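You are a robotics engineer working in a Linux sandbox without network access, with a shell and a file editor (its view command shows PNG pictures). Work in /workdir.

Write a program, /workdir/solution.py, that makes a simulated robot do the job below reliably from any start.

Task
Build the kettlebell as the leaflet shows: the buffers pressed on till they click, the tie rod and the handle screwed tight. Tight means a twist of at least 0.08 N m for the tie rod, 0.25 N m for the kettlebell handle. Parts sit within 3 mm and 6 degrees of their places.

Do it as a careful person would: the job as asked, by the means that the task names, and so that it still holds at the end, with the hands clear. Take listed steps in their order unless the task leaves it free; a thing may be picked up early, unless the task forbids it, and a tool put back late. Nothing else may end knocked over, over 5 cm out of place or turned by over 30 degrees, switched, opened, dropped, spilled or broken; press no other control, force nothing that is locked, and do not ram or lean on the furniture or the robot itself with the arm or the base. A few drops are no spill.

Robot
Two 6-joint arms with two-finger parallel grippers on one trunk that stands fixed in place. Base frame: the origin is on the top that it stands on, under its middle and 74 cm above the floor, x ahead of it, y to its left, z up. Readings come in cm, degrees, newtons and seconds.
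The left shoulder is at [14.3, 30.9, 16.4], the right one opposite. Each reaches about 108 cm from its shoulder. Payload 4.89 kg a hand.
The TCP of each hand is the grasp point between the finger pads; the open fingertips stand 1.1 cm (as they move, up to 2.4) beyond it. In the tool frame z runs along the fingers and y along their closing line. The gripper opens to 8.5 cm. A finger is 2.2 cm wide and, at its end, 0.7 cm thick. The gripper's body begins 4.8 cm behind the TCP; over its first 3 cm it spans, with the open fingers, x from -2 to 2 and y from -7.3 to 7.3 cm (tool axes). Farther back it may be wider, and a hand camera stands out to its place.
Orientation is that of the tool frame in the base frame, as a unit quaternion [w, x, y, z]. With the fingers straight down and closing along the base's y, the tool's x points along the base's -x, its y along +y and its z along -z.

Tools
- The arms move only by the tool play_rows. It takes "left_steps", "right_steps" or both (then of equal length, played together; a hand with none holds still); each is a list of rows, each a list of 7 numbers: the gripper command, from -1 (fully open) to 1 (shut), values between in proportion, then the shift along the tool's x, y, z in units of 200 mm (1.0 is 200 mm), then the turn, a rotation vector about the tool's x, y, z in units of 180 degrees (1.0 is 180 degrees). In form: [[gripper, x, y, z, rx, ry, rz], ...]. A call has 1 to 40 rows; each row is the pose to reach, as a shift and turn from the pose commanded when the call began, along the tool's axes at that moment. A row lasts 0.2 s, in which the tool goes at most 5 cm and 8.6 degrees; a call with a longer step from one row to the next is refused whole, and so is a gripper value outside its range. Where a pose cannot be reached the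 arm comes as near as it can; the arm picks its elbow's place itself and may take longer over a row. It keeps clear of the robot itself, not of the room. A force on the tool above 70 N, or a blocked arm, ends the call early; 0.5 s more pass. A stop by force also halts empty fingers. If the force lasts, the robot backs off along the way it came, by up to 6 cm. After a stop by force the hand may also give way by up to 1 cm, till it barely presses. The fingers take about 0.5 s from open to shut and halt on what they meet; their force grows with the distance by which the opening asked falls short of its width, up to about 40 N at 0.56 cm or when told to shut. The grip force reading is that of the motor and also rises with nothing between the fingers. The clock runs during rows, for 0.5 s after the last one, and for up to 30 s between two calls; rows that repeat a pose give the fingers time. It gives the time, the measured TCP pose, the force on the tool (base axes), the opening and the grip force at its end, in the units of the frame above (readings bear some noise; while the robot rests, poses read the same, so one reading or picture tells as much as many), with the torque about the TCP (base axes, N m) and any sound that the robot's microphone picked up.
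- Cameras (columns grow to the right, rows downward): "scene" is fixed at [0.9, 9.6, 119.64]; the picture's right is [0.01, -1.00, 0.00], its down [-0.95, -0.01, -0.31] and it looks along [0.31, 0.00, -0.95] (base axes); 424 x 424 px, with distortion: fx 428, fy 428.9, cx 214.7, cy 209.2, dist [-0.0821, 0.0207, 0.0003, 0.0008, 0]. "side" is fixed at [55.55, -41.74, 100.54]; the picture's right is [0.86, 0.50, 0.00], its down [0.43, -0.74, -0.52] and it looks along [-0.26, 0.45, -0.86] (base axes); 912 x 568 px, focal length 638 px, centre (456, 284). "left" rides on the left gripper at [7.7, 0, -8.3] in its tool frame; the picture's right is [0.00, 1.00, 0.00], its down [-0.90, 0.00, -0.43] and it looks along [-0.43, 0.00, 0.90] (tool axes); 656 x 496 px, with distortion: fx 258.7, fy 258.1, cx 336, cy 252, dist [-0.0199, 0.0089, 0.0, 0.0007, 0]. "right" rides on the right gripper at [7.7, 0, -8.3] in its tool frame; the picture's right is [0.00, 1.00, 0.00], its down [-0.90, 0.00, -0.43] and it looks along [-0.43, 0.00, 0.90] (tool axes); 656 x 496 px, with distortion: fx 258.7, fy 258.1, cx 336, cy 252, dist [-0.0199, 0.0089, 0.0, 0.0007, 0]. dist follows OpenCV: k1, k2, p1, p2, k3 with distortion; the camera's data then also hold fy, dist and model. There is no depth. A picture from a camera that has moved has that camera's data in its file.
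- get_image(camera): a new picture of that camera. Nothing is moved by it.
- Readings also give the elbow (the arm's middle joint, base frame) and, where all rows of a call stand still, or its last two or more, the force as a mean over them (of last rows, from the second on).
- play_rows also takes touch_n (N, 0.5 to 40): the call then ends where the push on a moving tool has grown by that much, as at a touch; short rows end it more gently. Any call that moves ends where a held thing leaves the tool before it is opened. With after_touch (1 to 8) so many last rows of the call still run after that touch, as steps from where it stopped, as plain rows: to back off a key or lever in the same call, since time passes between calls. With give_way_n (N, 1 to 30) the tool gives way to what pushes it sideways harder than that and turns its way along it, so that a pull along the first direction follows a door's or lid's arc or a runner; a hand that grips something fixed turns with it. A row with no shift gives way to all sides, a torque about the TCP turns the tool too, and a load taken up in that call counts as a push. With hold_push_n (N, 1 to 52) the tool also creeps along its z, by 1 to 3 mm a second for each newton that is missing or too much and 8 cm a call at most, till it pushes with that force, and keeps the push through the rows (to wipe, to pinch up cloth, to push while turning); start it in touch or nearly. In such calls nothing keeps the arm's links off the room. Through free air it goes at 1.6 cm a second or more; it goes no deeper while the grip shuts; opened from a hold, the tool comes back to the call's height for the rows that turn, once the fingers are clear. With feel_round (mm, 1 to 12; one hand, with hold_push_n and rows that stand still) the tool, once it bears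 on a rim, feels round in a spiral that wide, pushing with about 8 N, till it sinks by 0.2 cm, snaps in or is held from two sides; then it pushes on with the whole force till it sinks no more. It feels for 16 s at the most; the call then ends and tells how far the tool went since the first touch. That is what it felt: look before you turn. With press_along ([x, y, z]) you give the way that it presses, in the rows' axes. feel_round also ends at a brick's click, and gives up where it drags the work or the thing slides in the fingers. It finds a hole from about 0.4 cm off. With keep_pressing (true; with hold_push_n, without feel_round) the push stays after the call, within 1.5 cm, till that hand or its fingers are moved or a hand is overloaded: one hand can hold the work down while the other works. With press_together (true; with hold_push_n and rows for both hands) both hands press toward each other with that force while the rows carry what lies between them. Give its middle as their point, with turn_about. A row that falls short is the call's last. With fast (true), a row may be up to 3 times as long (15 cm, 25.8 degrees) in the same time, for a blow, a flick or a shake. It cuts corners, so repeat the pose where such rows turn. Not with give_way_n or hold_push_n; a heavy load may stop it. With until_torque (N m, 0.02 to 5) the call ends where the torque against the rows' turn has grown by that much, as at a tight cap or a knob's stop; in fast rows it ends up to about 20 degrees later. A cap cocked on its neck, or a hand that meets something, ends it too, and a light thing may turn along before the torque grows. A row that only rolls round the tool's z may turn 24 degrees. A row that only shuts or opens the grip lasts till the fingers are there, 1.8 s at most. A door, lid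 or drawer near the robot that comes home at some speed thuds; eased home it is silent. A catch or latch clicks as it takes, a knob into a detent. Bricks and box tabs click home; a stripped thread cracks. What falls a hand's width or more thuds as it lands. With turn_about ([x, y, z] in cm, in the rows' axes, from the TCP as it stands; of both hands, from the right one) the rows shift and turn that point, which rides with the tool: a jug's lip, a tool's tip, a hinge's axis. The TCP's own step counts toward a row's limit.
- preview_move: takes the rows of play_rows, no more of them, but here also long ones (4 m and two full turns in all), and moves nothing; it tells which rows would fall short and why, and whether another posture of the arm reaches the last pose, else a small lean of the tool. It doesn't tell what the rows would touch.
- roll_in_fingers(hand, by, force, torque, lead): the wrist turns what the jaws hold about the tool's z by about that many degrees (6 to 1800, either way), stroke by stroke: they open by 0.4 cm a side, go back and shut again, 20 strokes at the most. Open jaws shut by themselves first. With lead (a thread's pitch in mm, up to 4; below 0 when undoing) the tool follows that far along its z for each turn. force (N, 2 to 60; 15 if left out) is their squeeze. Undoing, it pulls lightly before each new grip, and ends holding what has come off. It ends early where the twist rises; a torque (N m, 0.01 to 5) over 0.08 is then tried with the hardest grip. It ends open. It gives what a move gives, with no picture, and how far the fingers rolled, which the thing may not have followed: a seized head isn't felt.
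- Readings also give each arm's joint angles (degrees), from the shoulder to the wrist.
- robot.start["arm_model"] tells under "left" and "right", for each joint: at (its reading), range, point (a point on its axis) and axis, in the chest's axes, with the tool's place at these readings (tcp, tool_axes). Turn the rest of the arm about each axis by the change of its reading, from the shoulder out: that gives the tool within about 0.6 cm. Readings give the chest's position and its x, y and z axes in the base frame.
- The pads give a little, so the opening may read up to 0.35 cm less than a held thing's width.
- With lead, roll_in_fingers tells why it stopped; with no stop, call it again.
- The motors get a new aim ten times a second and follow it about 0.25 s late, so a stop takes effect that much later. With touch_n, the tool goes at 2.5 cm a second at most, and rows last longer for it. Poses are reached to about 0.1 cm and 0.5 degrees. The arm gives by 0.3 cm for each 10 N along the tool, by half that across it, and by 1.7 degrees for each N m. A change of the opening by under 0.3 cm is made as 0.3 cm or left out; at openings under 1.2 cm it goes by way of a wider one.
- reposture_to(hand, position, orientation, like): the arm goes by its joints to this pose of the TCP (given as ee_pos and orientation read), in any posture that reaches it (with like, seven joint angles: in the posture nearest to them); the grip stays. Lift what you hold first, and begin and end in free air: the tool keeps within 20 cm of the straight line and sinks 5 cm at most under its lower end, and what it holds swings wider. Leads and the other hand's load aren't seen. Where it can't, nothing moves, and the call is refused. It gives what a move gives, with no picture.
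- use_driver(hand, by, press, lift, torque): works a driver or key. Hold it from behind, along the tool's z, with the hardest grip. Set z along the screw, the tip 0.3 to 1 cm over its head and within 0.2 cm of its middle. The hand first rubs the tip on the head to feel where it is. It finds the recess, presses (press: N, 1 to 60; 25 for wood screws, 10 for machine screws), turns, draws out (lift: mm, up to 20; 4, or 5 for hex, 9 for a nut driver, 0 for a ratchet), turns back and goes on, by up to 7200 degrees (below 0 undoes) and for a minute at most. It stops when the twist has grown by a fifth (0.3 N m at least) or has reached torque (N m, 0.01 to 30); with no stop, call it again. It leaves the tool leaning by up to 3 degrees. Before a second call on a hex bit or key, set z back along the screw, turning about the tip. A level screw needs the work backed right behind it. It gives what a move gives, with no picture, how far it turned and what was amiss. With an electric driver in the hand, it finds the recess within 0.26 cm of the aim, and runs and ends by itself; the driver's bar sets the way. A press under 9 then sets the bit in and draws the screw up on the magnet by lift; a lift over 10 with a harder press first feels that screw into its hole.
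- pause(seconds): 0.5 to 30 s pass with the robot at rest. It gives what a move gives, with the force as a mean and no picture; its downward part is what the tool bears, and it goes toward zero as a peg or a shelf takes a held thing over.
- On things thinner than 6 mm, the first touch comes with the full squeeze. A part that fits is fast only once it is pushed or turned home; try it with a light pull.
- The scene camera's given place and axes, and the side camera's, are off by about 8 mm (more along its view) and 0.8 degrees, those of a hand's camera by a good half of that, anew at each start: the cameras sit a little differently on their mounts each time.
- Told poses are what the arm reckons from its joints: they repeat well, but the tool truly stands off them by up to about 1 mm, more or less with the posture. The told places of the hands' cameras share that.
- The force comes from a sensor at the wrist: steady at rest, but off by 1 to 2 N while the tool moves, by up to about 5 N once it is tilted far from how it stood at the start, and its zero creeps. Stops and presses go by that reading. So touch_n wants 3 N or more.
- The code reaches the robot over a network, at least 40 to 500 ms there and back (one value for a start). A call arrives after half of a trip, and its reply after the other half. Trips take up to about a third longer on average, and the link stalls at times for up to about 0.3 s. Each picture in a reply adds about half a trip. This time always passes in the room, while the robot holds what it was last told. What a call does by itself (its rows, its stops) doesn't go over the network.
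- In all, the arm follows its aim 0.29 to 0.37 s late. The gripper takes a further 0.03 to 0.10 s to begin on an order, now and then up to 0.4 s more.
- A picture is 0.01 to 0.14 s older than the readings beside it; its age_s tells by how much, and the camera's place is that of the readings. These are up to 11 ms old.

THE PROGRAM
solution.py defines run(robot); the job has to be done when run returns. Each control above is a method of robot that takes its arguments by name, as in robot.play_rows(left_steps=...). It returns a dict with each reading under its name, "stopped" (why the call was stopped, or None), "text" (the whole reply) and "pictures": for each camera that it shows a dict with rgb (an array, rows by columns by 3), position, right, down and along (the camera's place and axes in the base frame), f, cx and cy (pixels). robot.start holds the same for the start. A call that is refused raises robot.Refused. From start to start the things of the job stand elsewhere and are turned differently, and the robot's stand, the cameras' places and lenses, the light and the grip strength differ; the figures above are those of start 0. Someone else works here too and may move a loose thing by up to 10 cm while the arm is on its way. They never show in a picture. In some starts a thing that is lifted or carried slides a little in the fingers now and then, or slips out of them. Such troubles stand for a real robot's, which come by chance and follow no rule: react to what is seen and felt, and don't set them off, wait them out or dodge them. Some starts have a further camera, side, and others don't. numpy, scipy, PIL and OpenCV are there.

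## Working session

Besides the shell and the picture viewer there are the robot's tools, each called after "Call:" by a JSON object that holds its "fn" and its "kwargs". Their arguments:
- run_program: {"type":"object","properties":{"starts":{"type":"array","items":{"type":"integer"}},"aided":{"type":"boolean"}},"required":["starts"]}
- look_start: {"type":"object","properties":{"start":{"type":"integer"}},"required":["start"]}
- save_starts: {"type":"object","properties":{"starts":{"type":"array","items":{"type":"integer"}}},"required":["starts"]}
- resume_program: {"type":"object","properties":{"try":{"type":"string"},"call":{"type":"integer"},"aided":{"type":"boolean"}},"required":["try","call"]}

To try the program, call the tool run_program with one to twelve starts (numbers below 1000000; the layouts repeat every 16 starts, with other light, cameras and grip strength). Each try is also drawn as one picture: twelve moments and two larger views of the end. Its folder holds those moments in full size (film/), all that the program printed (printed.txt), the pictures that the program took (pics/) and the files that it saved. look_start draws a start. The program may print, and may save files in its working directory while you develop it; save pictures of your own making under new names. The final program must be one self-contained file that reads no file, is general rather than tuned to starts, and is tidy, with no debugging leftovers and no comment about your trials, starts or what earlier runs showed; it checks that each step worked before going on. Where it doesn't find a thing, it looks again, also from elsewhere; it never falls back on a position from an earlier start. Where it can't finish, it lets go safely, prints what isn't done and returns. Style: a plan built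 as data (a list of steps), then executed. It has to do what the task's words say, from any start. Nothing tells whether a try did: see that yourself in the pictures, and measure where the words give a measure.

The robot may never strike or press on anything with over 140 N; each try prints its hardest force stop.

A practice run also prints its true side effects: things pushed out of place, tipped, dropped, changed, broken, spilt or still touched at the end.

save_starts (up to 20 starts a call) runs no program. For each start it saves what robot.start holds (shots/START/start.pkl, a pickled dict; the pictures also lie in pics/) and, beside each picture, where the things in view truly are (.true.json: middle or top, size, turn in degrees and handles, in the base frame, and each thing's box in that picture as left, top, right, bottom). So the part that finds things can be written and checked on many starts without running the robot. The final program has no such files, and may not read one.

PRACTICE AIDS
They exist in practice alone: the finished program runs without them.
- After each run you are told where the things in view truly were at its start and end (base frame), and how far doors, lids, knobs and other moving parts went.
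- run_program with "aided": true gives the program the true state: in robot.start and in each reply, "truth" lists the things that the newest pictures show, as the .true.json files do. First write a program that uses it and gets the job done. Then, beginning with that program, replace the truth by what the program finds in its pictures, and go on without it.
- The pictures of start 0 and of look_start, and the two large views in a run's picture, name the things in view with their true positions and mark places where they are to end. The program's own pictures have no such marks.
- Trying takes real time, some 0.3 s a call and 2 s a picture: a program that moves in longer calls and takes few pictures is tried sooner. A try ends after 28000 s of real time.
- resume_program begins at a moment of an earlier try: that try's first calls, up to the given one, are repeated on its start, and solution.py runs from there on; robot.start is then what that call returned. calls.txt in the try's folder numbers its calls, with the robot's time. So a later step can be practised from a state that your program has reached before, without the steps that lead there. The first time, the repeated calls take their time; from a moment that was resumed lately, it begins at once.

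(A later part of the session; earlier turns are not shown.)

View /workdir/dev/sides.png

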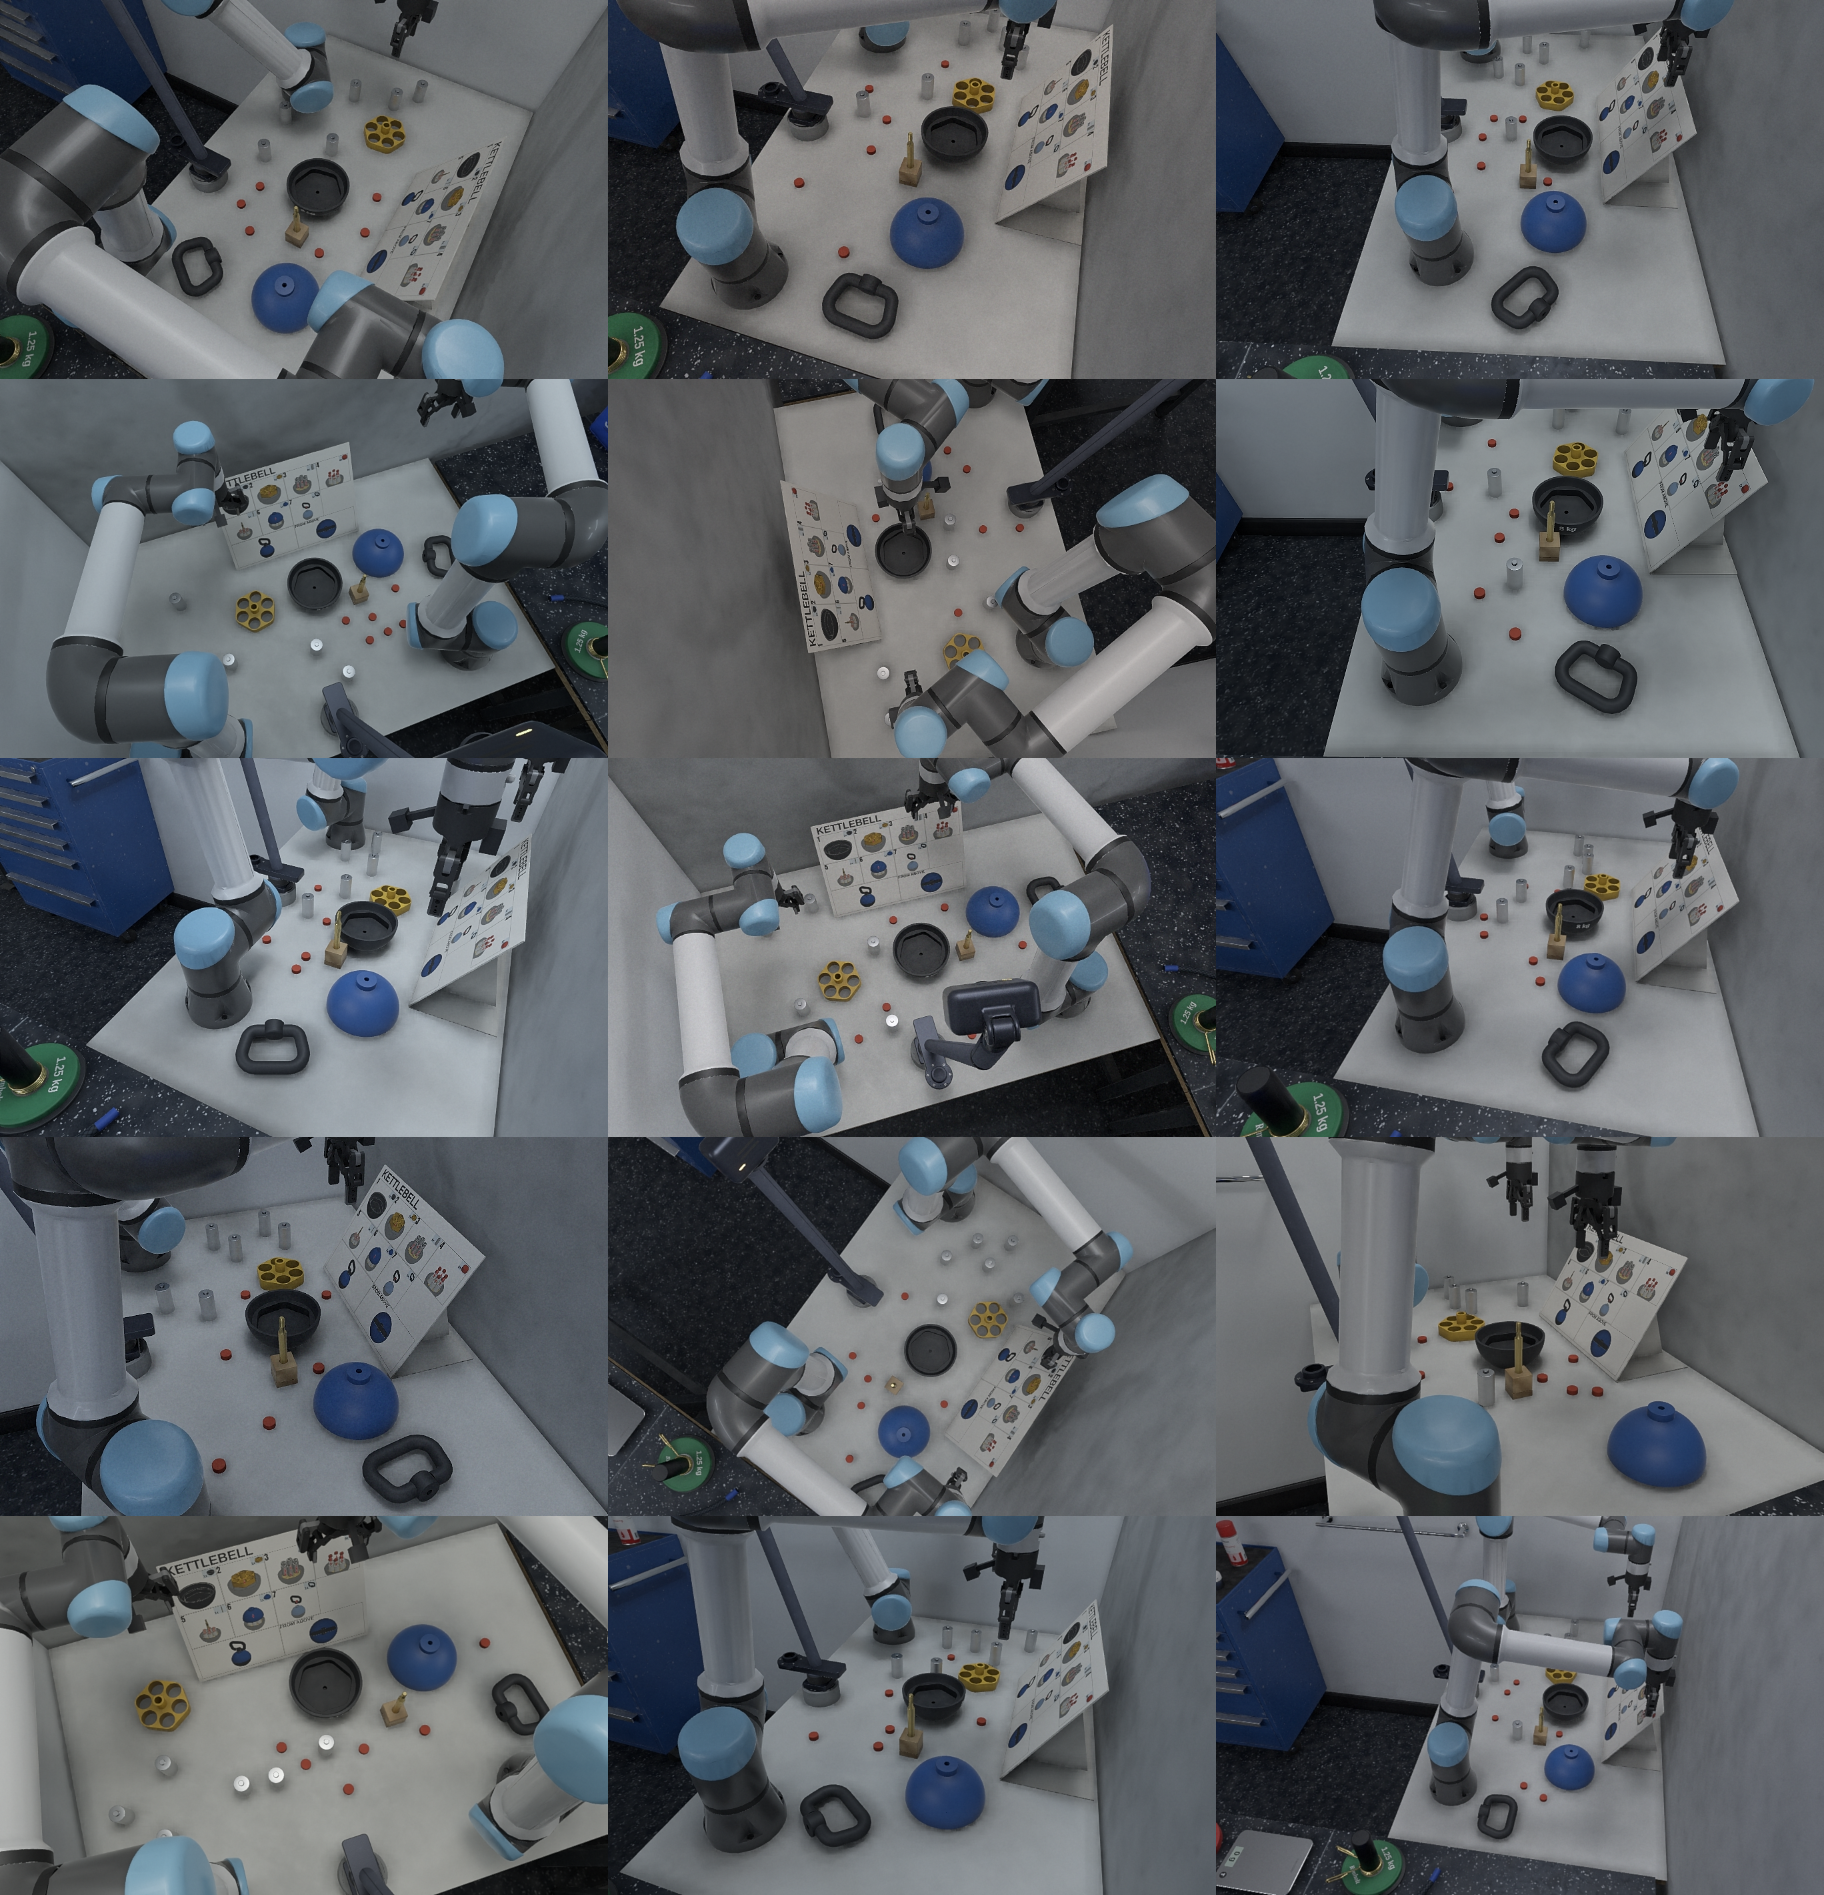

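View /workdir/dev/hands.png

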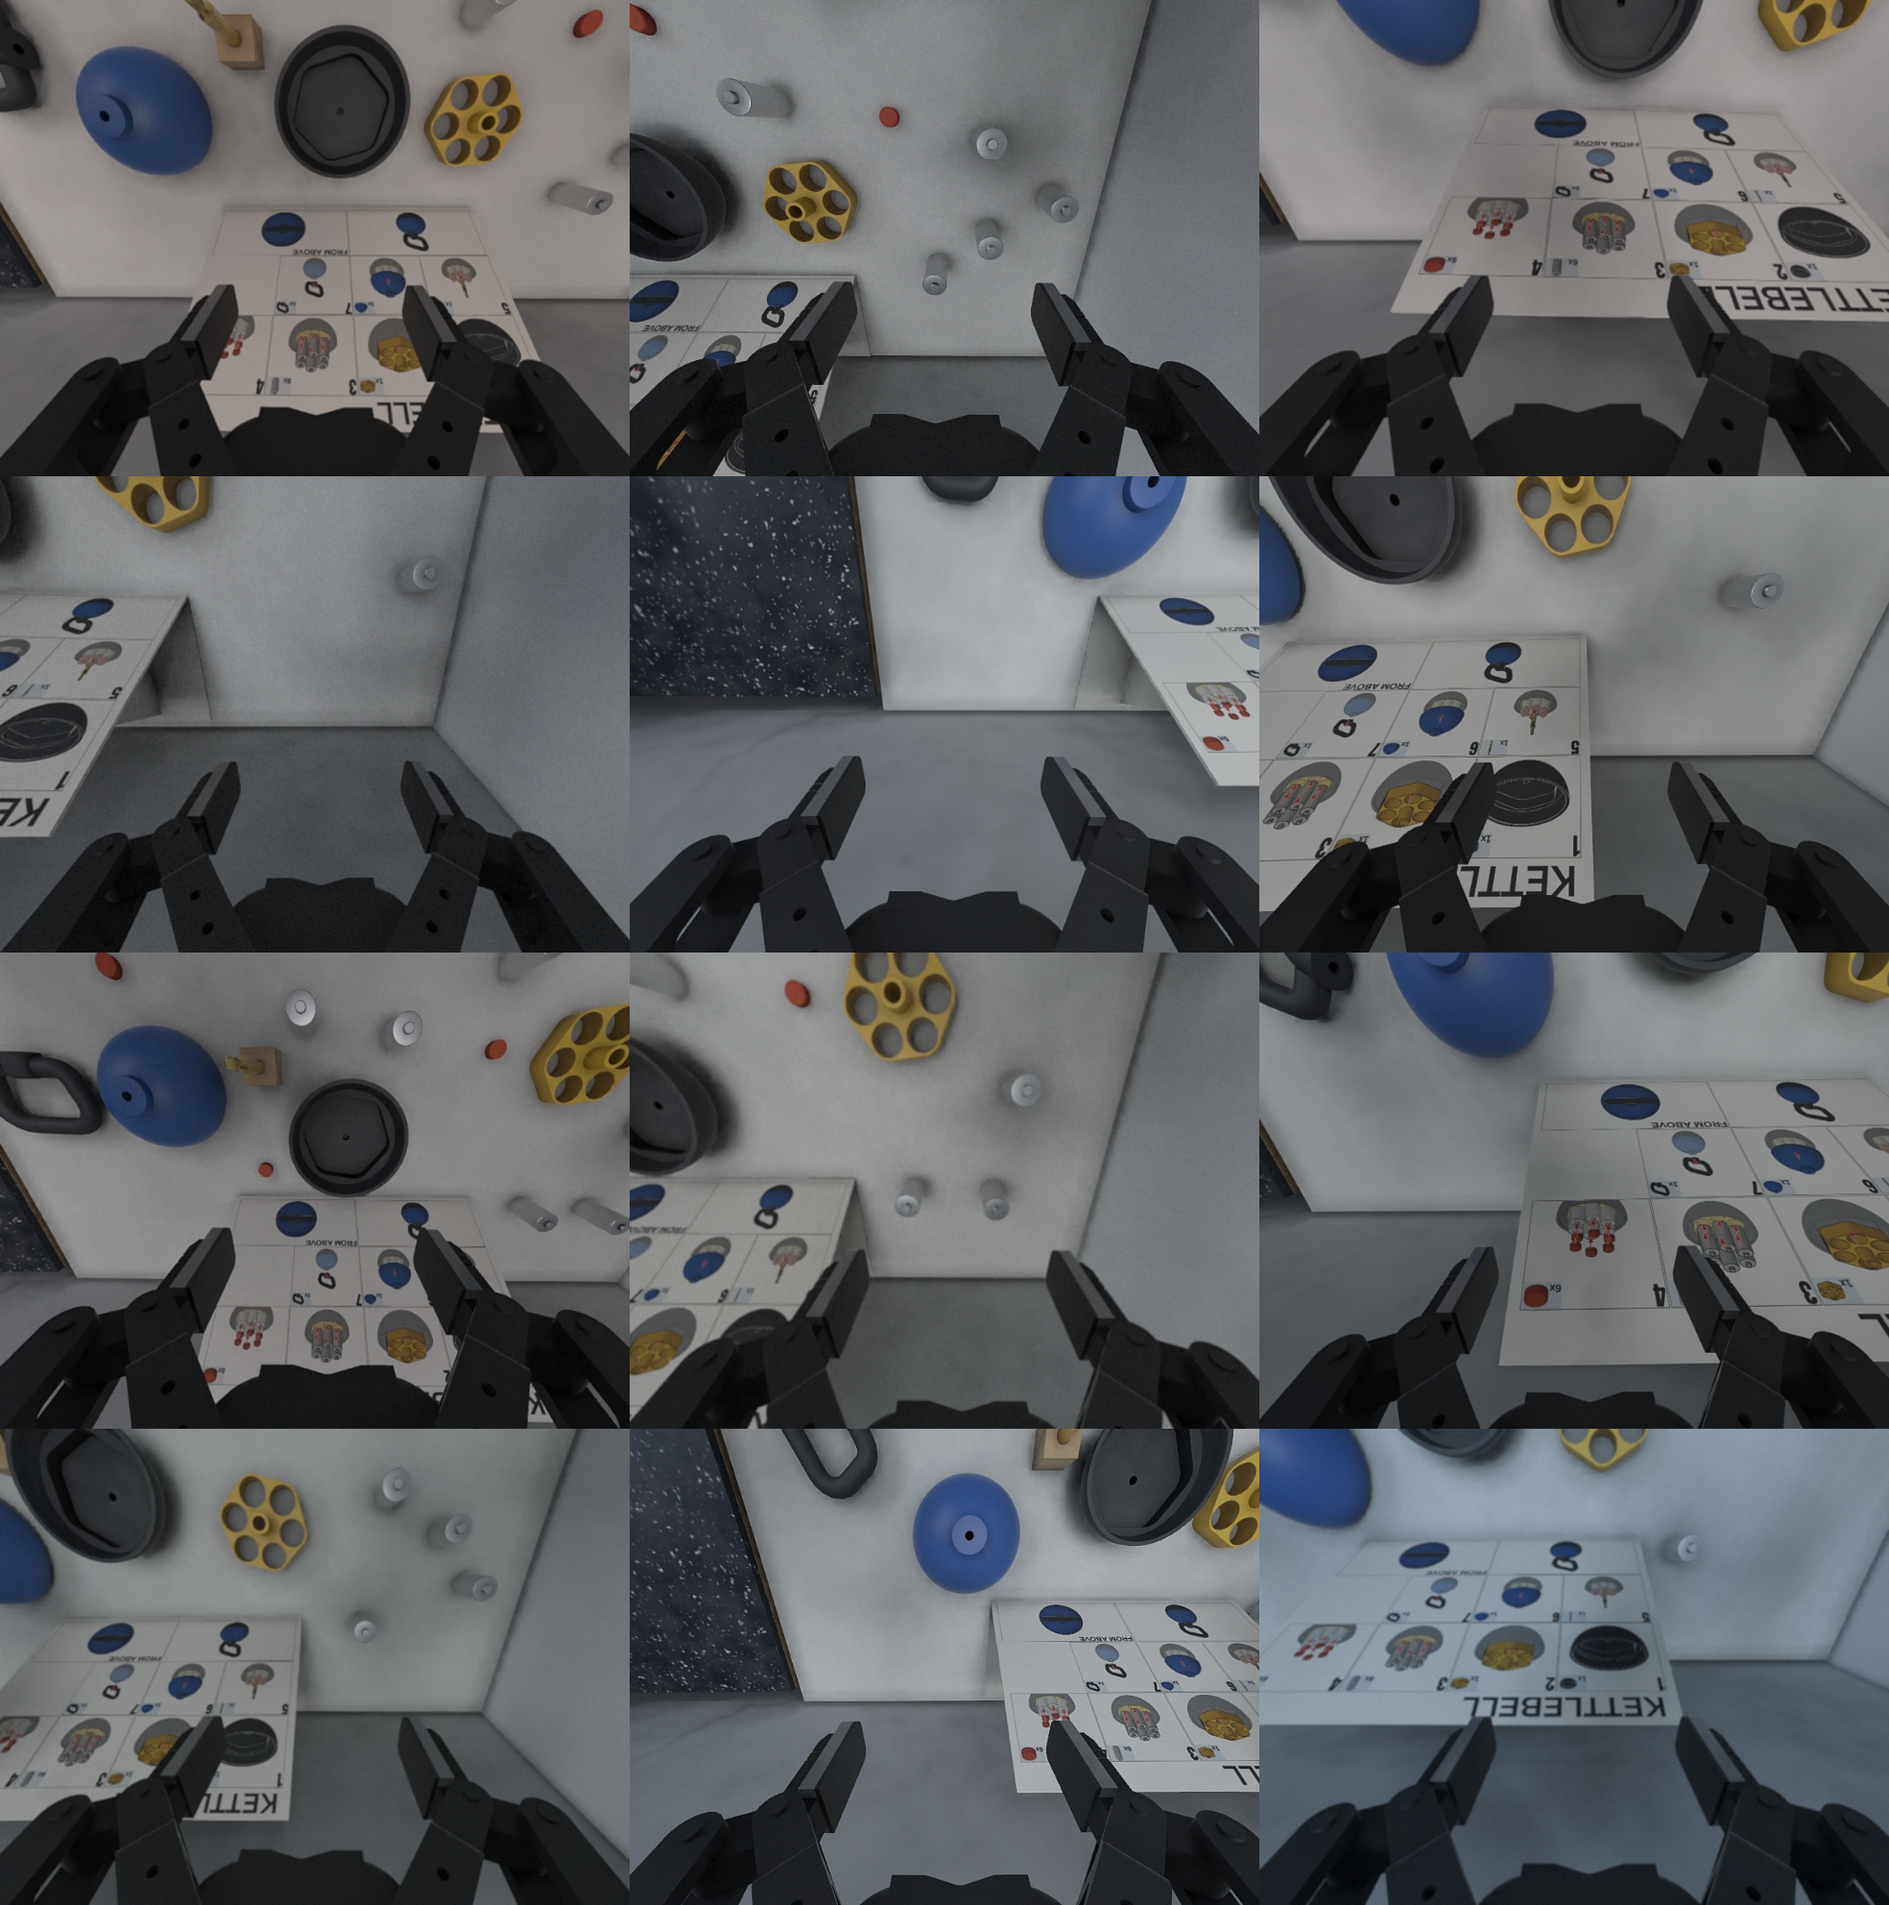

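```bash
cd /workdir; cat > dev/kin_check.py <<'E'
import pickle,numpy as np
from scipy.spatial.transform import Rotation as Rot
np.set_printoptions(precision=3,suppress=True,linewidth=160)
for i in (0,1,5,11):
  s=pickle.load(open(f'shots/{i}/start.pkl','rb'))
  for h in('left','right'):
    m=s['arm_model'][h]
    P=np.array(m['point'])+[0,0,16.4];A=np.array(m['axis']);q=np.radians(m['at'])
    tcp=np.array(m['tcp'])+[0,0,16.4];R=np.array(m['tool_axes']).T
    # undo joints from the shoulder out
    for j in (0,1,3,4,5,6):
        Q=Rot.from_rotvec(-q[j]*A[j]/np.linalg.norm(A[j])).as_matrix();p=P[j].copy()
        P[j:]=(P[j:]-p)@Q.T+p;A[j:]=A[j:]@Q.T;tcp=Q@(tcp-p)+p;R=Q@R
    print(i,h,P[[0,1,3,4,5,6]].ravel(),tcp)
    if i==0: print(A[[0,1,3,4,5,6]],R)
for i in range(16):
  s=pickle.load(open(f'shots/{i}/start.pkl','rb'))
  for h in('left','right'):
    q=s[h+'_orientation'];R=Rot.from_quat(q[1:]+q[:1]).as_matrix();p=s['pictures'][h]
    print(i,h,R.T@(p['position']-s[h+'_ee_pos']),R.T@p['right'],R.T@p['along'],p['f'],p['fy'],p['cx'],p['cy'],p['dist'])
E
python3 dev/kin_check.py
```

```text
0 left [ 6.    42.    16.4    6.    28.204 16.4    6.009 41.3   58.903  6.015 41.306 98.099  6.015 28.596 98.099 16.016 18.604 98.096] [16.014  4.394 98.097]
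[[ 0.  0. -1.]
 [ 0.  1. -0.]
 [ 0.  1.  0.]
 [-0. -1.  0.]
 [ 1. -0. -0.]
 [ 0.  1. -0.]] [[-1. -0. -0.]
 [ 0. -0. -1.]
 [ 0. -1.  0.]]
0 right [  6.    -42.     16.4     6.001 -28.2    16.4     5.994 -41.299  58.906   6.001 -41.296  98.111   6.004 -28.595  98.111  15.999 -18.6    98.11 ] [16.003 -4.39  98.11 ]
[[ 0.  0.  1.]
 [-0.  1.  0.]
 [-0.  1.  0.]
 [ 0. -1.  0.]
 [-1. -0.  0.]
 [-0.  1.  0.]] [[-1. -0. -0.]
 [-0. -0.  1.]
 [-0.  1.  0.]]
1 left [ 6.    42.    16.4    5.997 28.199 16.4    5.997 41.299 58.901  5.994 41.302 98.104  5.989 28.596 98.104 15.992 18.591 98.105] [15.993  4.391 98.103]
1 right [  6.    -42.     16.4     5.995 -28.202  16.4     6.    -41.303  58.905   6.003 -41.303  98.104   6.002 -28.6    98.104  15.999 -18.607  98.101] [16.001 -4.397 98.1  ]
5 left [ 6.    42.    16.4    6.002 28.197 16.4    6.    41.302 58.9    5.992 41.299 98.096  5.99  28.597 98.096 15.992 18.592 98.098] [16.     4.392 98.099]
5 right [  6.    -42.     16.4     5.999 -28.203  16.4     5.997 -41.295  58.899   5.993 -41.298  98.106   5.989 -28.597  98.106  15.992 -18.598  98.102] [15.993 -4.398 98.099]
11 left [ 6.    42.    16.4    5.997 28.203 16.4    6.003 41.299 58.907  6.011 41.3   98.112  6.003 28.599 98.112 16.004 18.598 98.109] [16.006  4.398 98.109]
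11 right [  6.    -42.     16.4     6.003 -28.199  16.4     5.998 -41.3    58.901   5.995 -41.299  98.107   5.985 -28.601  98.107  15.993 -18.603  98.11 ] [15.986 -4.403 98.111]
0 left [ 7.7   -0.095 -8.32 ] [ 0.001  1.    -0.002] [-0.43   0.002  0.902] 258.7 258.1 336.0 252.0 [-0.02   0.009  0.     0.001  0.   ]
0 right [ 7.587  0.045 -8.325] [ 0.     1.    -0.003] [-0.43   0.003  0.903] 258.7 258.1 336.0 252.0 [-0.02   0.009  0.     0.001  0.   ]
1 left [ 7.66  0.11 -8.31] [-0.001  1.    -0.   ] [-0.431 -0.     0.903] 258.7 258.1 336.0 252.0 [-0.02   0.009  0.     0.001  0.   ]
1 right [ 7.77 -0.06 -8.32] [-0.001  1.    -0.   ] [-0.43  -0.001  0.903] 258.7 258.1 336.0 252.0 [-0.02   0.009  0.     0.001  0.   ]
2 left [ 7.74 -0.02 -8.26] [0.001 1.    0.   ] [-0.429 -0.     0.903] 258.7 258.1 336.0 252.0 [-0.02   0.009  0.     0.001  0.   ]
2 right [ 7.62  -0.021 -8.29 ] [ 0.     1.    -0.001] [-0.43   0.001  0.903] 258.7 258.1 336.0 252.0 [-0.02   0.009  0.     0.001  0.   ]
3 left [ 7.76  0.15 -8.31] [-0.     1.     0.002] [-0.429 -0.002  0.903] 258.7 258.1 336.0 252.0 [-0.02   0.009  0.     0.001  0.   ]
3 right [ 7.737 -0.085 -8.325] [0.001 1.    0.001] [-0.429 -0.001  0.903] 258.7 258.1 336.0 252.0 [-0.02   0.009  0.     0.001  0.   ]
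4 left [ 7.737  0.004 -8.291] [ 0.002  1.    -0.001] [-0.43   0.001  0.903] 258.7 258.1 336.0 252.0 [-0.02   0.009  0.     0.001  0.   ]
4 right [ 7.64 -0.06 -8.34] [ 0.002  1.    -0.001] [-0.43   0.001  0.903] 258.7 258.1 336.0 252.0 [-0.02   0.009  0.     0.001  0.   ]
5 left [ 7.76   0.044 -8.29 ] [0.    1.    0.001] [-0.43  -0.001  0.903] 258.7 258.1 336.0 252.0 [-0.02   0.009  0.     0.001  0.   ]
5 right [ 7.653 -0.083 -8.32 ] [0.001 1.    0.001] [-0.43  -0.001  0.903] 258.7 258.1 336.0 252.0 [-0.02   0.009  0.     0.001  0.   ]
6 left [ 7.66  0.12 -8.3 ] [0.001 1.    0.001] [-0.432 -0.     0.902] 258.7 258.1 336.0 252.0 [-0.02   0.009  0.     0.001  0.   ]
6 right [ 7.75 -0.06 -8.35] [ 0.001  1.    -0.   ] [-0.432  0.     0.902] 258.7 258.1 336.0 252.0 [-0.02   0.009  0.     0.001  0.   ]
7 left [ 7.61 -0.03 -8.29] [ 0.  1. -0.] [-0.43   0.     0.903] 258.7 258.1 336.0 252.0 [-0.02   0.009  0.     0.001  0.   ]
7 right [ 7.7    0.077 -8.3  ] [0.001 1.    0.001] [-0.43  -0.     0.903] 258.7 258.1 336.0 252.0 [-0.02   0.009  0.     0.001  0.   ]
8 left [ 7.72 -0.04 -8.3 ] [-0.001  1.    -0.001] [-0.431 -0.     0.902] 258.7 258.1 336.0 252.0 [-0.02   0.009  0.     0.001  0.   ]
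8 right [ 7.61  -0.015 -8.3  ] [ 0.     1.    -0.001] [-0.431  0.001  0.902] 258.7 258.1 336.0 252.0 [-0.02   0.009  0.     0.001  0.   ]
9 left [ 7.557  0.01  -8.31 ] [0.    1.    0.001] [-0.429 -0.001  0.904] 258.7 258.1 336.0 252.0 [-0.02   0.009  0.     0.001  0.   ]
9 right [ 7.733  0.08  -8.295] [-0.     1.     0.002] [-0.43  -0.002  0.903] 258.7 258.1 336.0 252.0 [-0.02   0.009  0.     0.001  0.   ]
10 left [ 7.64  0.11 -8.32] [0. 1. 0.] [-0.431  0.     0.902] 258.7 258.1 336.0 252.0 [-0.02   0.009  0.     0.001  0.   ]
10 right [ 7.74  -0.005 -8.2  ] [0.001 1.    0.001] [-0.431 -0.     0.902] 258.7 258.1 336.0 252.0 [-0.02   0.009  0.     0.001  0.   ]
11 left [ 7.707  0.073 -8.305] [ 0.     1.    -0.001] [-0.432  0.001  0.902] 258.7 258.1 336.0 252.0 [-0.02   0.009  0.     0.001  0.   ]
11 right [ 7.72 -0.06 -8.32] [ 0.     1.    -0.001] [-0.431  0.001  0.903] 258.7 258.1 336.0 252.0 [-0.02   0.009  0.     0.001  0.   ]
12 left [ 7.76 -0.1  -8.29] [0.001 1.    0.002] [-0.431 -0.001  0.902] 258.7 258.1 336.0 252.0 [-0.02   0.009  0.     0.001  0.   ]
12 right [ 7.61  0.01 -8.3 ] [0.001 1.    0.001] [-0.43  -0.     0.903] 258.7 258.1 336.0 252.0 [-0.02   0.009  0.     0.001  0.   ]
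13 left [ 7.64  0.08 -8.32] [ 0.001  1.    -0.001] [-0.431  0.002  0.902] 258.7 258.1 336.0 252.0 [-0.02   0.009  0.     0.001  0.   ]
13 right [ 7.75  -0.004 -8.33 ] [ 0.001  1.    -0.001] [-0.432  0.002  0.902] 258.7 258.1 336.0 252.0 [-0.02   0.009  0.     0.001  0.   ]
14 left [ 7.61  0.05 -8.3 ] [-0.001  1.     0.001] [-0.431 -0.002  0.902] 258.7 258.1 336.0 252.0 [-0.02   0.009  0.     0.001  0.   ]
14 right [ 7.74  0.02 -8.31] [-0.001  1.     0.001] [-0.431 -0.001  0.902] 258.7 258.1 336.0 252.0 [-0.02   0.009  0.     0.001  0.   ]
15 left [ 7.653 -0.08  -8.325] [0.001 1.    0.   ] [-0.429  0.     0.903] 258.7 258.1 336.0 252.0 [-0.02   0.009  0.     0.001  0.   ]
15 right [ 7.733  0.047 -8.275] [0.    1.    0.001] [-0.43  -0.001  0.903] 258.7 258.1 336.0 252.0 [-0.02   0.009  0.     0.001  0.   ]
```

```bash
cd /workdir; cat > dev/lib0.py <<'E'
import math, pickle, time
import numpy as np, cv2
from scipy.spatial.transform import Rotation as Rot
np.set_printoptions(precision=3,suppress=True,linewidth=170)
def rv(v): return Rot.from_rotvec(np.radians(v)).as_matrix()
def rx(a): return rv([a,0,0])
def ry(a): return rv([0,a,0])
def rz(a): return rv([0,0,a])
def logr(R): return np.degrees(Rot.from_matrix(R).as_rotvec())
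DOWN=np.diag([-1.,1,-1])
def down(yaw=0,tilt=0): return rz(yaw)@DOWN@ry(tilt)
M=np.diag([1.,-1,1])
R0=np.array([[-1.,0,0],[0,0,1],[0,1,0]])
def ik(h,p,R,flip=1):
    if h=='left': p=M@p;R=M@R@M
    W=p-24.2*R[:,2]-[6,-42,16.4]
    rho=math.hypot(W[0],W[1])
    if rho<13.5: return None
    q1=math.degrees(math.atan2(W[1],W[0])-math.asin(13.4/rho))
    Q=rz(-q1)@R; r=math.sqrt(rho*rho-13.4**2)
    q5=flip*math.degrees(math.acos(np.clip(Q[1,2],-1,1)))
    th=math.atan2(-Q[0,2]*flip,-Q[2,2]*flip)
    a,b=r-10*math.cos(th),W[2]+10*math.sin(th)
    c=(a*a+b*b-42.5**2-39.2**2)/(2*42.5*39.2)
    if abs(c)>1: return None
    q3=math.acos(c); q2=math.atan2(a,b)-math.atan2(39.2*math.sin(q3),42.5+39.2*c)
    q4=(math.degrees(q2+q3-th)+76)%360-76
    S=(ry(math.degrees(th))@rx(-q5)).T@Q@R0.T
    q6=math.degrees(math.atan2(S[0,2],S[0,0]))
    return np.array([q1,math.degrees(q2),math.degrees(q3),q4,q5,q6])
def fk(h,q):
    A=rz(q[0]);B=A@ry(q[1]);C=B@ry(q[2]);D=C@ry(-q[3]);R=D@rx(-q[4])@ry(q[5])@R0
    p=np.array([6,-42,16.4])+42.5*B[:,2]+39.2*C[:,2]+13.4*A[:,1]+10*D[:,0]+24.2*R[:,2]
    return (M@p,M@R@M) if h=='left' else (p,R)
class Bot:
    def __init__(s,robot):
        s.r=robot;s.last=robot.start;s.grip={'left':-1.,'right':-1.};s.n=0
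    def pose(s,h):
        q=s.last[h+'_orientation']
        return np.array(s.last[h+'_ee_pos']),Rot.from_quat(list(q[1:])+[q[0]]).as_matrix()
    def q(s,h): return np.array(s.last[h+'_joint angles'])[[0,1,3,4,5,6]]
    def say(s,h,tag=''):
        L=s.last;p,R=s.pose(h)
        print(f"{tag} t={L['t']} {h} p={p} z={R[:,2]} yaw={math.degrees(math.atan2(-R[0,1],R[1,1])):.1f} F={L[h+'_force']} T={L[h+'_torque']} w={L[h+'_width']} g={L[h+'_grip_force']} stop={L['stopped']}", [ (k,L[k]) for k in L if k not in s.r.start and k!='truth'])
    def rows(s,h,poses,**kw):
        p0,R0_=s.pose(h)
        rows=[[s.grip[h],*(R0_.T@(p-p0)/20),*(logr(R0_.T@R)/180)] for p,R in poses]
        rows=[[float(x) for x in r] for r in rows]
        s.last=s.r.play_rows(**{h+'_steps':rows},**kw)
        return s.last
    def path(s,h,poses,**kw):
        for i in range(0,len(poses),18):
            s.rows(h,poses[i:i+18],**kw)
            if s.last['stopped']: break
        return s.last
    def line(s,h,p,R=None,step=4.,turn=8.,**kw):
        p0,Ra=s.pose(h);R=Ra if R is None else R;p=np.array(p,float)
        w=logr(Ra.T@R);n=max(1,math.ceil(max(np.linalg.norm(p-p0)/step,np.linalg.norm(w)/turn)))
        return s.path(h,[(p0+(p-p0)*k/n,Ra@rv(w*k/n)) for k in range(1,n+1)],**kw)
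    def go(s,h,p,R,flip=1):
        qa=s.q(h);qb=ik(h,np.array(p,float),R,flip)
        n=1
        while True:
            P=[fk(h,qa+(qb-qa)*k/n) for k in range(n+1)]
            if all(np.linalg.norm(a[0]-b[0])<4 and np.linalg.norm(logr(a[1].T@b[1]))<8 for a,b in zip(P,P[1:])):break
            n+=1
        return s.path(h,P[1:])
    def jaws(s,h,w):
        s.grip[h]=float(np.clip(1-2*w/8.5,-1,1))
        return s.rows(h,[s.pose(h)]*2)
    def snap(s,c,name):
        r=s.r.get_image(camera=c)
        if 't' in r: s.last=r
        pic=r['pictures'][c]
        pickle.dump({'pic':pic,'read':{k:v for k,v in s.last.items() if k!='pictures'}},open(f'{name}.pkl','wb'))
        return pic
def cam_pose(target,dist,az,el,roll=0):
    """tool pose whose camera looks at target from azimuth az, elevation el"""
    d=-np.array([math.cos(math.radians(el))*math.cos(math.radians(az)),math.cos(math.radians(el))*math.sin(math.radians(az)),math.sin(math.radians(el))])
    c=np.array(target)-d*dist
    R=down(az+180,-(90-el)+25.5-12)
    return c-R@[7.7,0,-8.3],R
E
cat > dev/e1.py <<'E'
def run(robot):
    b=Bot(robot)
    print(dir(robot))
    for h in('left','right'):
        print(b.q(h),ik(h,*b.pose(h)),fk(h,b.q(h))[0],b.pose(h)[0])
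    t=time.time()
    r=b.go('left',[38,30,32],down(0));print(r['text'],r.keys(),r['pictures'].keys(),time.time()-t)
    t=time.time()
    r=robot.get_image(camera='left');print(r['text'],r.keys(),r['pictures'].keys(),time.time()-t)
    print(robot.preview_move(left_steps=[[-1,1.2,0.5,0,0,0,0],[-1,1.4,0.5,1.0,0,0,0]]))
    h='right'
    def look(h,name,p,R):
        b.go(h,p,R);b.say(h,name);pic=b.snap(h,name);p,R=b.pose(h)
        print('   cam',R.T@(pic['position']-p),R.T@pic['along'],R.T@pic['right'],b.q(h),ik(h,p,R))
    look(h,'leaf',[52,0,27],down(0,-25))
    look(h,'base_a',[38,-0.5,24],down(0))
    look(h,'base_b',[36,-0.5,11],down(0))
    look(h,'base_c',[34,4,11],down(90))
    look(h,'base_d',[34,4,22],down(90))
    look(h,'rod_a',[31,-13.5,22],down(90))
    look(h,'rod_b',[31,-18.5,22],down(90))
    look(h,'shell_a',[41,-25,22],down(0))
    look(h,'shell_b',[41,-30,16],down(90))
    look(h,'handle_a',[45,-42,22],down(0))
    look(h,'handle_b',[45,-42,12],down(0))
    look(h,'handle_c',[42,-42,12],down(90))
    look(h,'handle_d',[42,-42,12],down(-90))
    look(h,'up',[42,-42,30],down(0))
    h='left'
    look(h,'car_a',[42,20.4,20],down(0))
    look(h,'car_b',[41,20.4,10],down(0))
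    look(h,'car_c',[39,21,10],down(-90))
    look(h,'w_a',[33,33,11],down(0))
    look(h,'buf_a',[31,16,11],down(0))
    look(h,'buf_b',[29,16,4],down(0))
    look(h,'up2',[29,16,25],down(0))
E
cat dev/lib0.py dev/e1.py > solution.py; python3 -c "
exec(open('dev/lib0.py').read())
print(down(0,-25)[:,2], ik('right',np.array([52,0,27.]),down(0,-25)),ik('right',np.array([34,4,11.]),down(90)),ik('left',np.array([39,21,11.]),down(-90)))"
```

```text
[ 0.423  0.    -0.906] [ 35.521   9.692  99.535 130.01  104.214  32.901] [ 44.263  13.684 111.333 125.017  90.    -45.737] [ 12.437  -6.308 133.037 126.729  90.    -77.563]
```

Call:
{"fn": "run_program", "kwargs": {"starts": [9], "aided": true}}

```text
start 9: the program ran to its end; ended at 58 s after 46 calls; force stops 0; side effects: none; picture: runs/003_start9/film.png
truly, at the start (base frame, cm): kettlebell base middle [34.1, -0.5, 3.3], turned -167.0 degrees; weight carrier middle [39.1, 20.4, 2.8], turned -95.0 degrees; steel weight middle [30.2, 32.9, 3.8], turned -140.0 degrees; steel weight middle [40.8, 43.4, 3.8], turned -20.0 degrees; steel weight middle [44.4, 35.1, 3.8], turned 68.0 degrees; steel weight middle [10.0, 16.4, 3.8], turned 54.0 degrees; steel weight middle [25.4, 40.7, 3.8], turned -52.0 degrees; steel weight middle [19.1, 10.7, 3.8], turned 179.0 degrees; top shell middle [41.5, -25.0, 5.0], turned -90.0 degrees; rubber buffer middle [47.8, 9.7, 0.6], turned -66.0 degrees; rubber buffer middle [37.9, -13.5, 0.6], turned -59.0 degrees; rubber buffer middle [14.1, -30.4, 0.6], turned 32.0 degrees; rubber buffer middle [28.9, 15.8, 0.6], turned -42.0 degrees; rubber buffer middle [20.3, -3.7, 0.6], turned 93.0 degrees; rubber buffer middle [24.6, -24.1, 0.6], turned -7.0 degrees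; tie rod middle [30.5, -13.5, 8.2], turned -90.0 degrees
truly, at the end (base frame, cm): kettlebell base middle [34.1, -0.5, 3.3], turned -167.0 degrees; weight carrier middle [39.1, 20.4, 2.8], turned -95.0 degrees; steel weight middle [30.2, 32.9, 3.8], turned -140.0 degrees; steel weight middle [40.8, 43.4, 3.8], turned -20.0 degrees; steel weight middle [44.4, 35.1, 3.8], turned 68.0 degrees; steel weight middle [10.0, 16.4, 3.8], turned 54.0 degrees; steel weight middle [25.4, 40.7, 3.8], turned -52.0 degrees; steel weight middle [19.1, 10.7, 3.8], turned 179.0 degrees; top shell middle [41.5, -25.0, 5.0], turned -90.0 degrees; rubber buffer middle [47.8, 9.7, 0.6], turned -66.0 degrees; rubber buffer middle [37.9, -13.5, 0.6], turned -59.0 degrees; rubber buffer middle [14.1, -30.4, 0.6], turned 32.0 degrees; rubber buffer middle [28.9, 15.8, 0.6], turned -42.0 degrees; rubber buffer middle [20.3, -3.7, 0.6], turned 93.0 degrees; rubber buffer middle [24.6, -24.1, 0.6], turned -7.0 degrees; tie rod middle [30.5, -13.5, 8.2], turned -90.0 degrees
  ] yaw=-0.0 F=[-0.5, 0.5, -0.9] T=[-0.06, -0.08, -0.02] w=8.51 g=0.1 stop=None [("left joints allow a turn about the tool's z of", [180.0, -160.0])]
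   cam [ 7.577  0.043 -8.325] [-0.431 -0.003  0.902] [0.001 1.    0.003] [ 12.5  -9.  120.3 111.2  90.2  12.6] [ 12.528  -8.944 120.284 111.179  90.199  12.528]
car_b t=44.7 left p=[41.06 20.46 10.05] z=[ 0.  0. -1.] yaw=-0.0 F=[0.0, 1.6, 0.0] T=[-0.21, -0.02, 0.01] w=8.51 g=0.0 stop=None [("left joints allow a turn about the tool's z of", [180.0, -160.0])]
   cam [ 7.58  0.   -8.27] [-0.43   0.     0.903] [0.001 1.    0.   ] [ 12.6  -2.2 131.1 128.9  90.   12.6] [ 12.56   -2.156 131.063 128.907  90.     12.56 ]
car_c t=48.1 left p=[38.97 20.95  9.99] z=[ 0.006 -0.003 -1.   ] yaw=-90.0 F=[-0.1, 0.5, -0.1] T=[-0.07, -0.01, -0.01] w=8.51 g=0.0 stop=None [("left joints allow a turn about the tool's z of", [90.0, -250.0])]
   cam [ 7.726  0.137 -8.341] [-0.432 -0.001  0.902] [0.003 1.    0.002] [ 12.4  -5.3 134.1 129.1  89.8 -77.6] [ 12.465  -5.321 134.169 129.2    89.912 -77.534]
w_a t=51.6 left p=[32.98 33.03 11.05] z=[-0.004 -0.    -1.   ] yaw=0.3 F=[0.3, 0.1, -0.6] T=[-0.04, 0.04, 0.01] w=8.51 g=0.1 stop=None [("left joints allow a turn about the tool's z of", [160.0, -180.0])]
   cam [ 7.563  0.015 -8.31 ] [-0.43   0.     0.903] [-0.  1. -0.] [ -9.7 -26.7 145.8 119.   90.   -9.3] [ -9.692 -26.631 145.794 118.937  90.038  -9.348]
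buf_a t=53.6 left p=[30.99 15.96 11.  ] z=[ 0.002  0.002 -1.   ] yaw=-0.2 F=[-0.1, 1.0, -0.3] T=[-0.16, -0.02, 0.0] w=8.51 g=0.1 stop=None [("left joints allow a turn about the tool's z of", [200.0, -150.0])]
   cam [ 7.623  0.006 -8.285] [-0.429 -0.003  0.903] [0.    1.    0.003] [ 24.5 -11.3 137.  125.8  90.2  24.3] [ 24.494 -11.276 137.002 125.784  90.152  24.264]
buf_b t=55.0 left p=[28.94 16.    4.02] z=[-0.    -0.002 -1.   ] yaw=-0.2 F=[0.3, 1.2, -0.3] T=[-0.18, 0.01, 0.01] w=8.51 g=0.1 stop=None [("left joints allow a turn about the tool's z of", [200.0, -150.0])]
   cam [ 7.58   0.003 -8.29 ] [-0.43   0.     0.903] [0. 1. 0.] [ 25.8  -3.5 144.8 141.4  90.   25.6] [ 25.765  -3.433 144.779 141.395  89.897  25.536]
up2 t=57.3 left p=[29.05 16.02 24.97] z=[ 0.004 -0.004 -1.   ] yaw=-0.2 F=[0.5, 0.1, -0.8] T=[-0.03, 0.07, 0.01] w=8.51 g=0.1 stop=None [("left joints allow a turn about the tool's z of", [200.0, -150.0])]
   cam [ 7.547 -0.024 -8.33 ] [-0.427  0.001  0.904] [ 0.     1.    -0.001] [ 25.6 -23.2 122.5  99.5  89.9  25.4] [ 25.644 -23.273 122.559  99.592  89.892  25.415]
```

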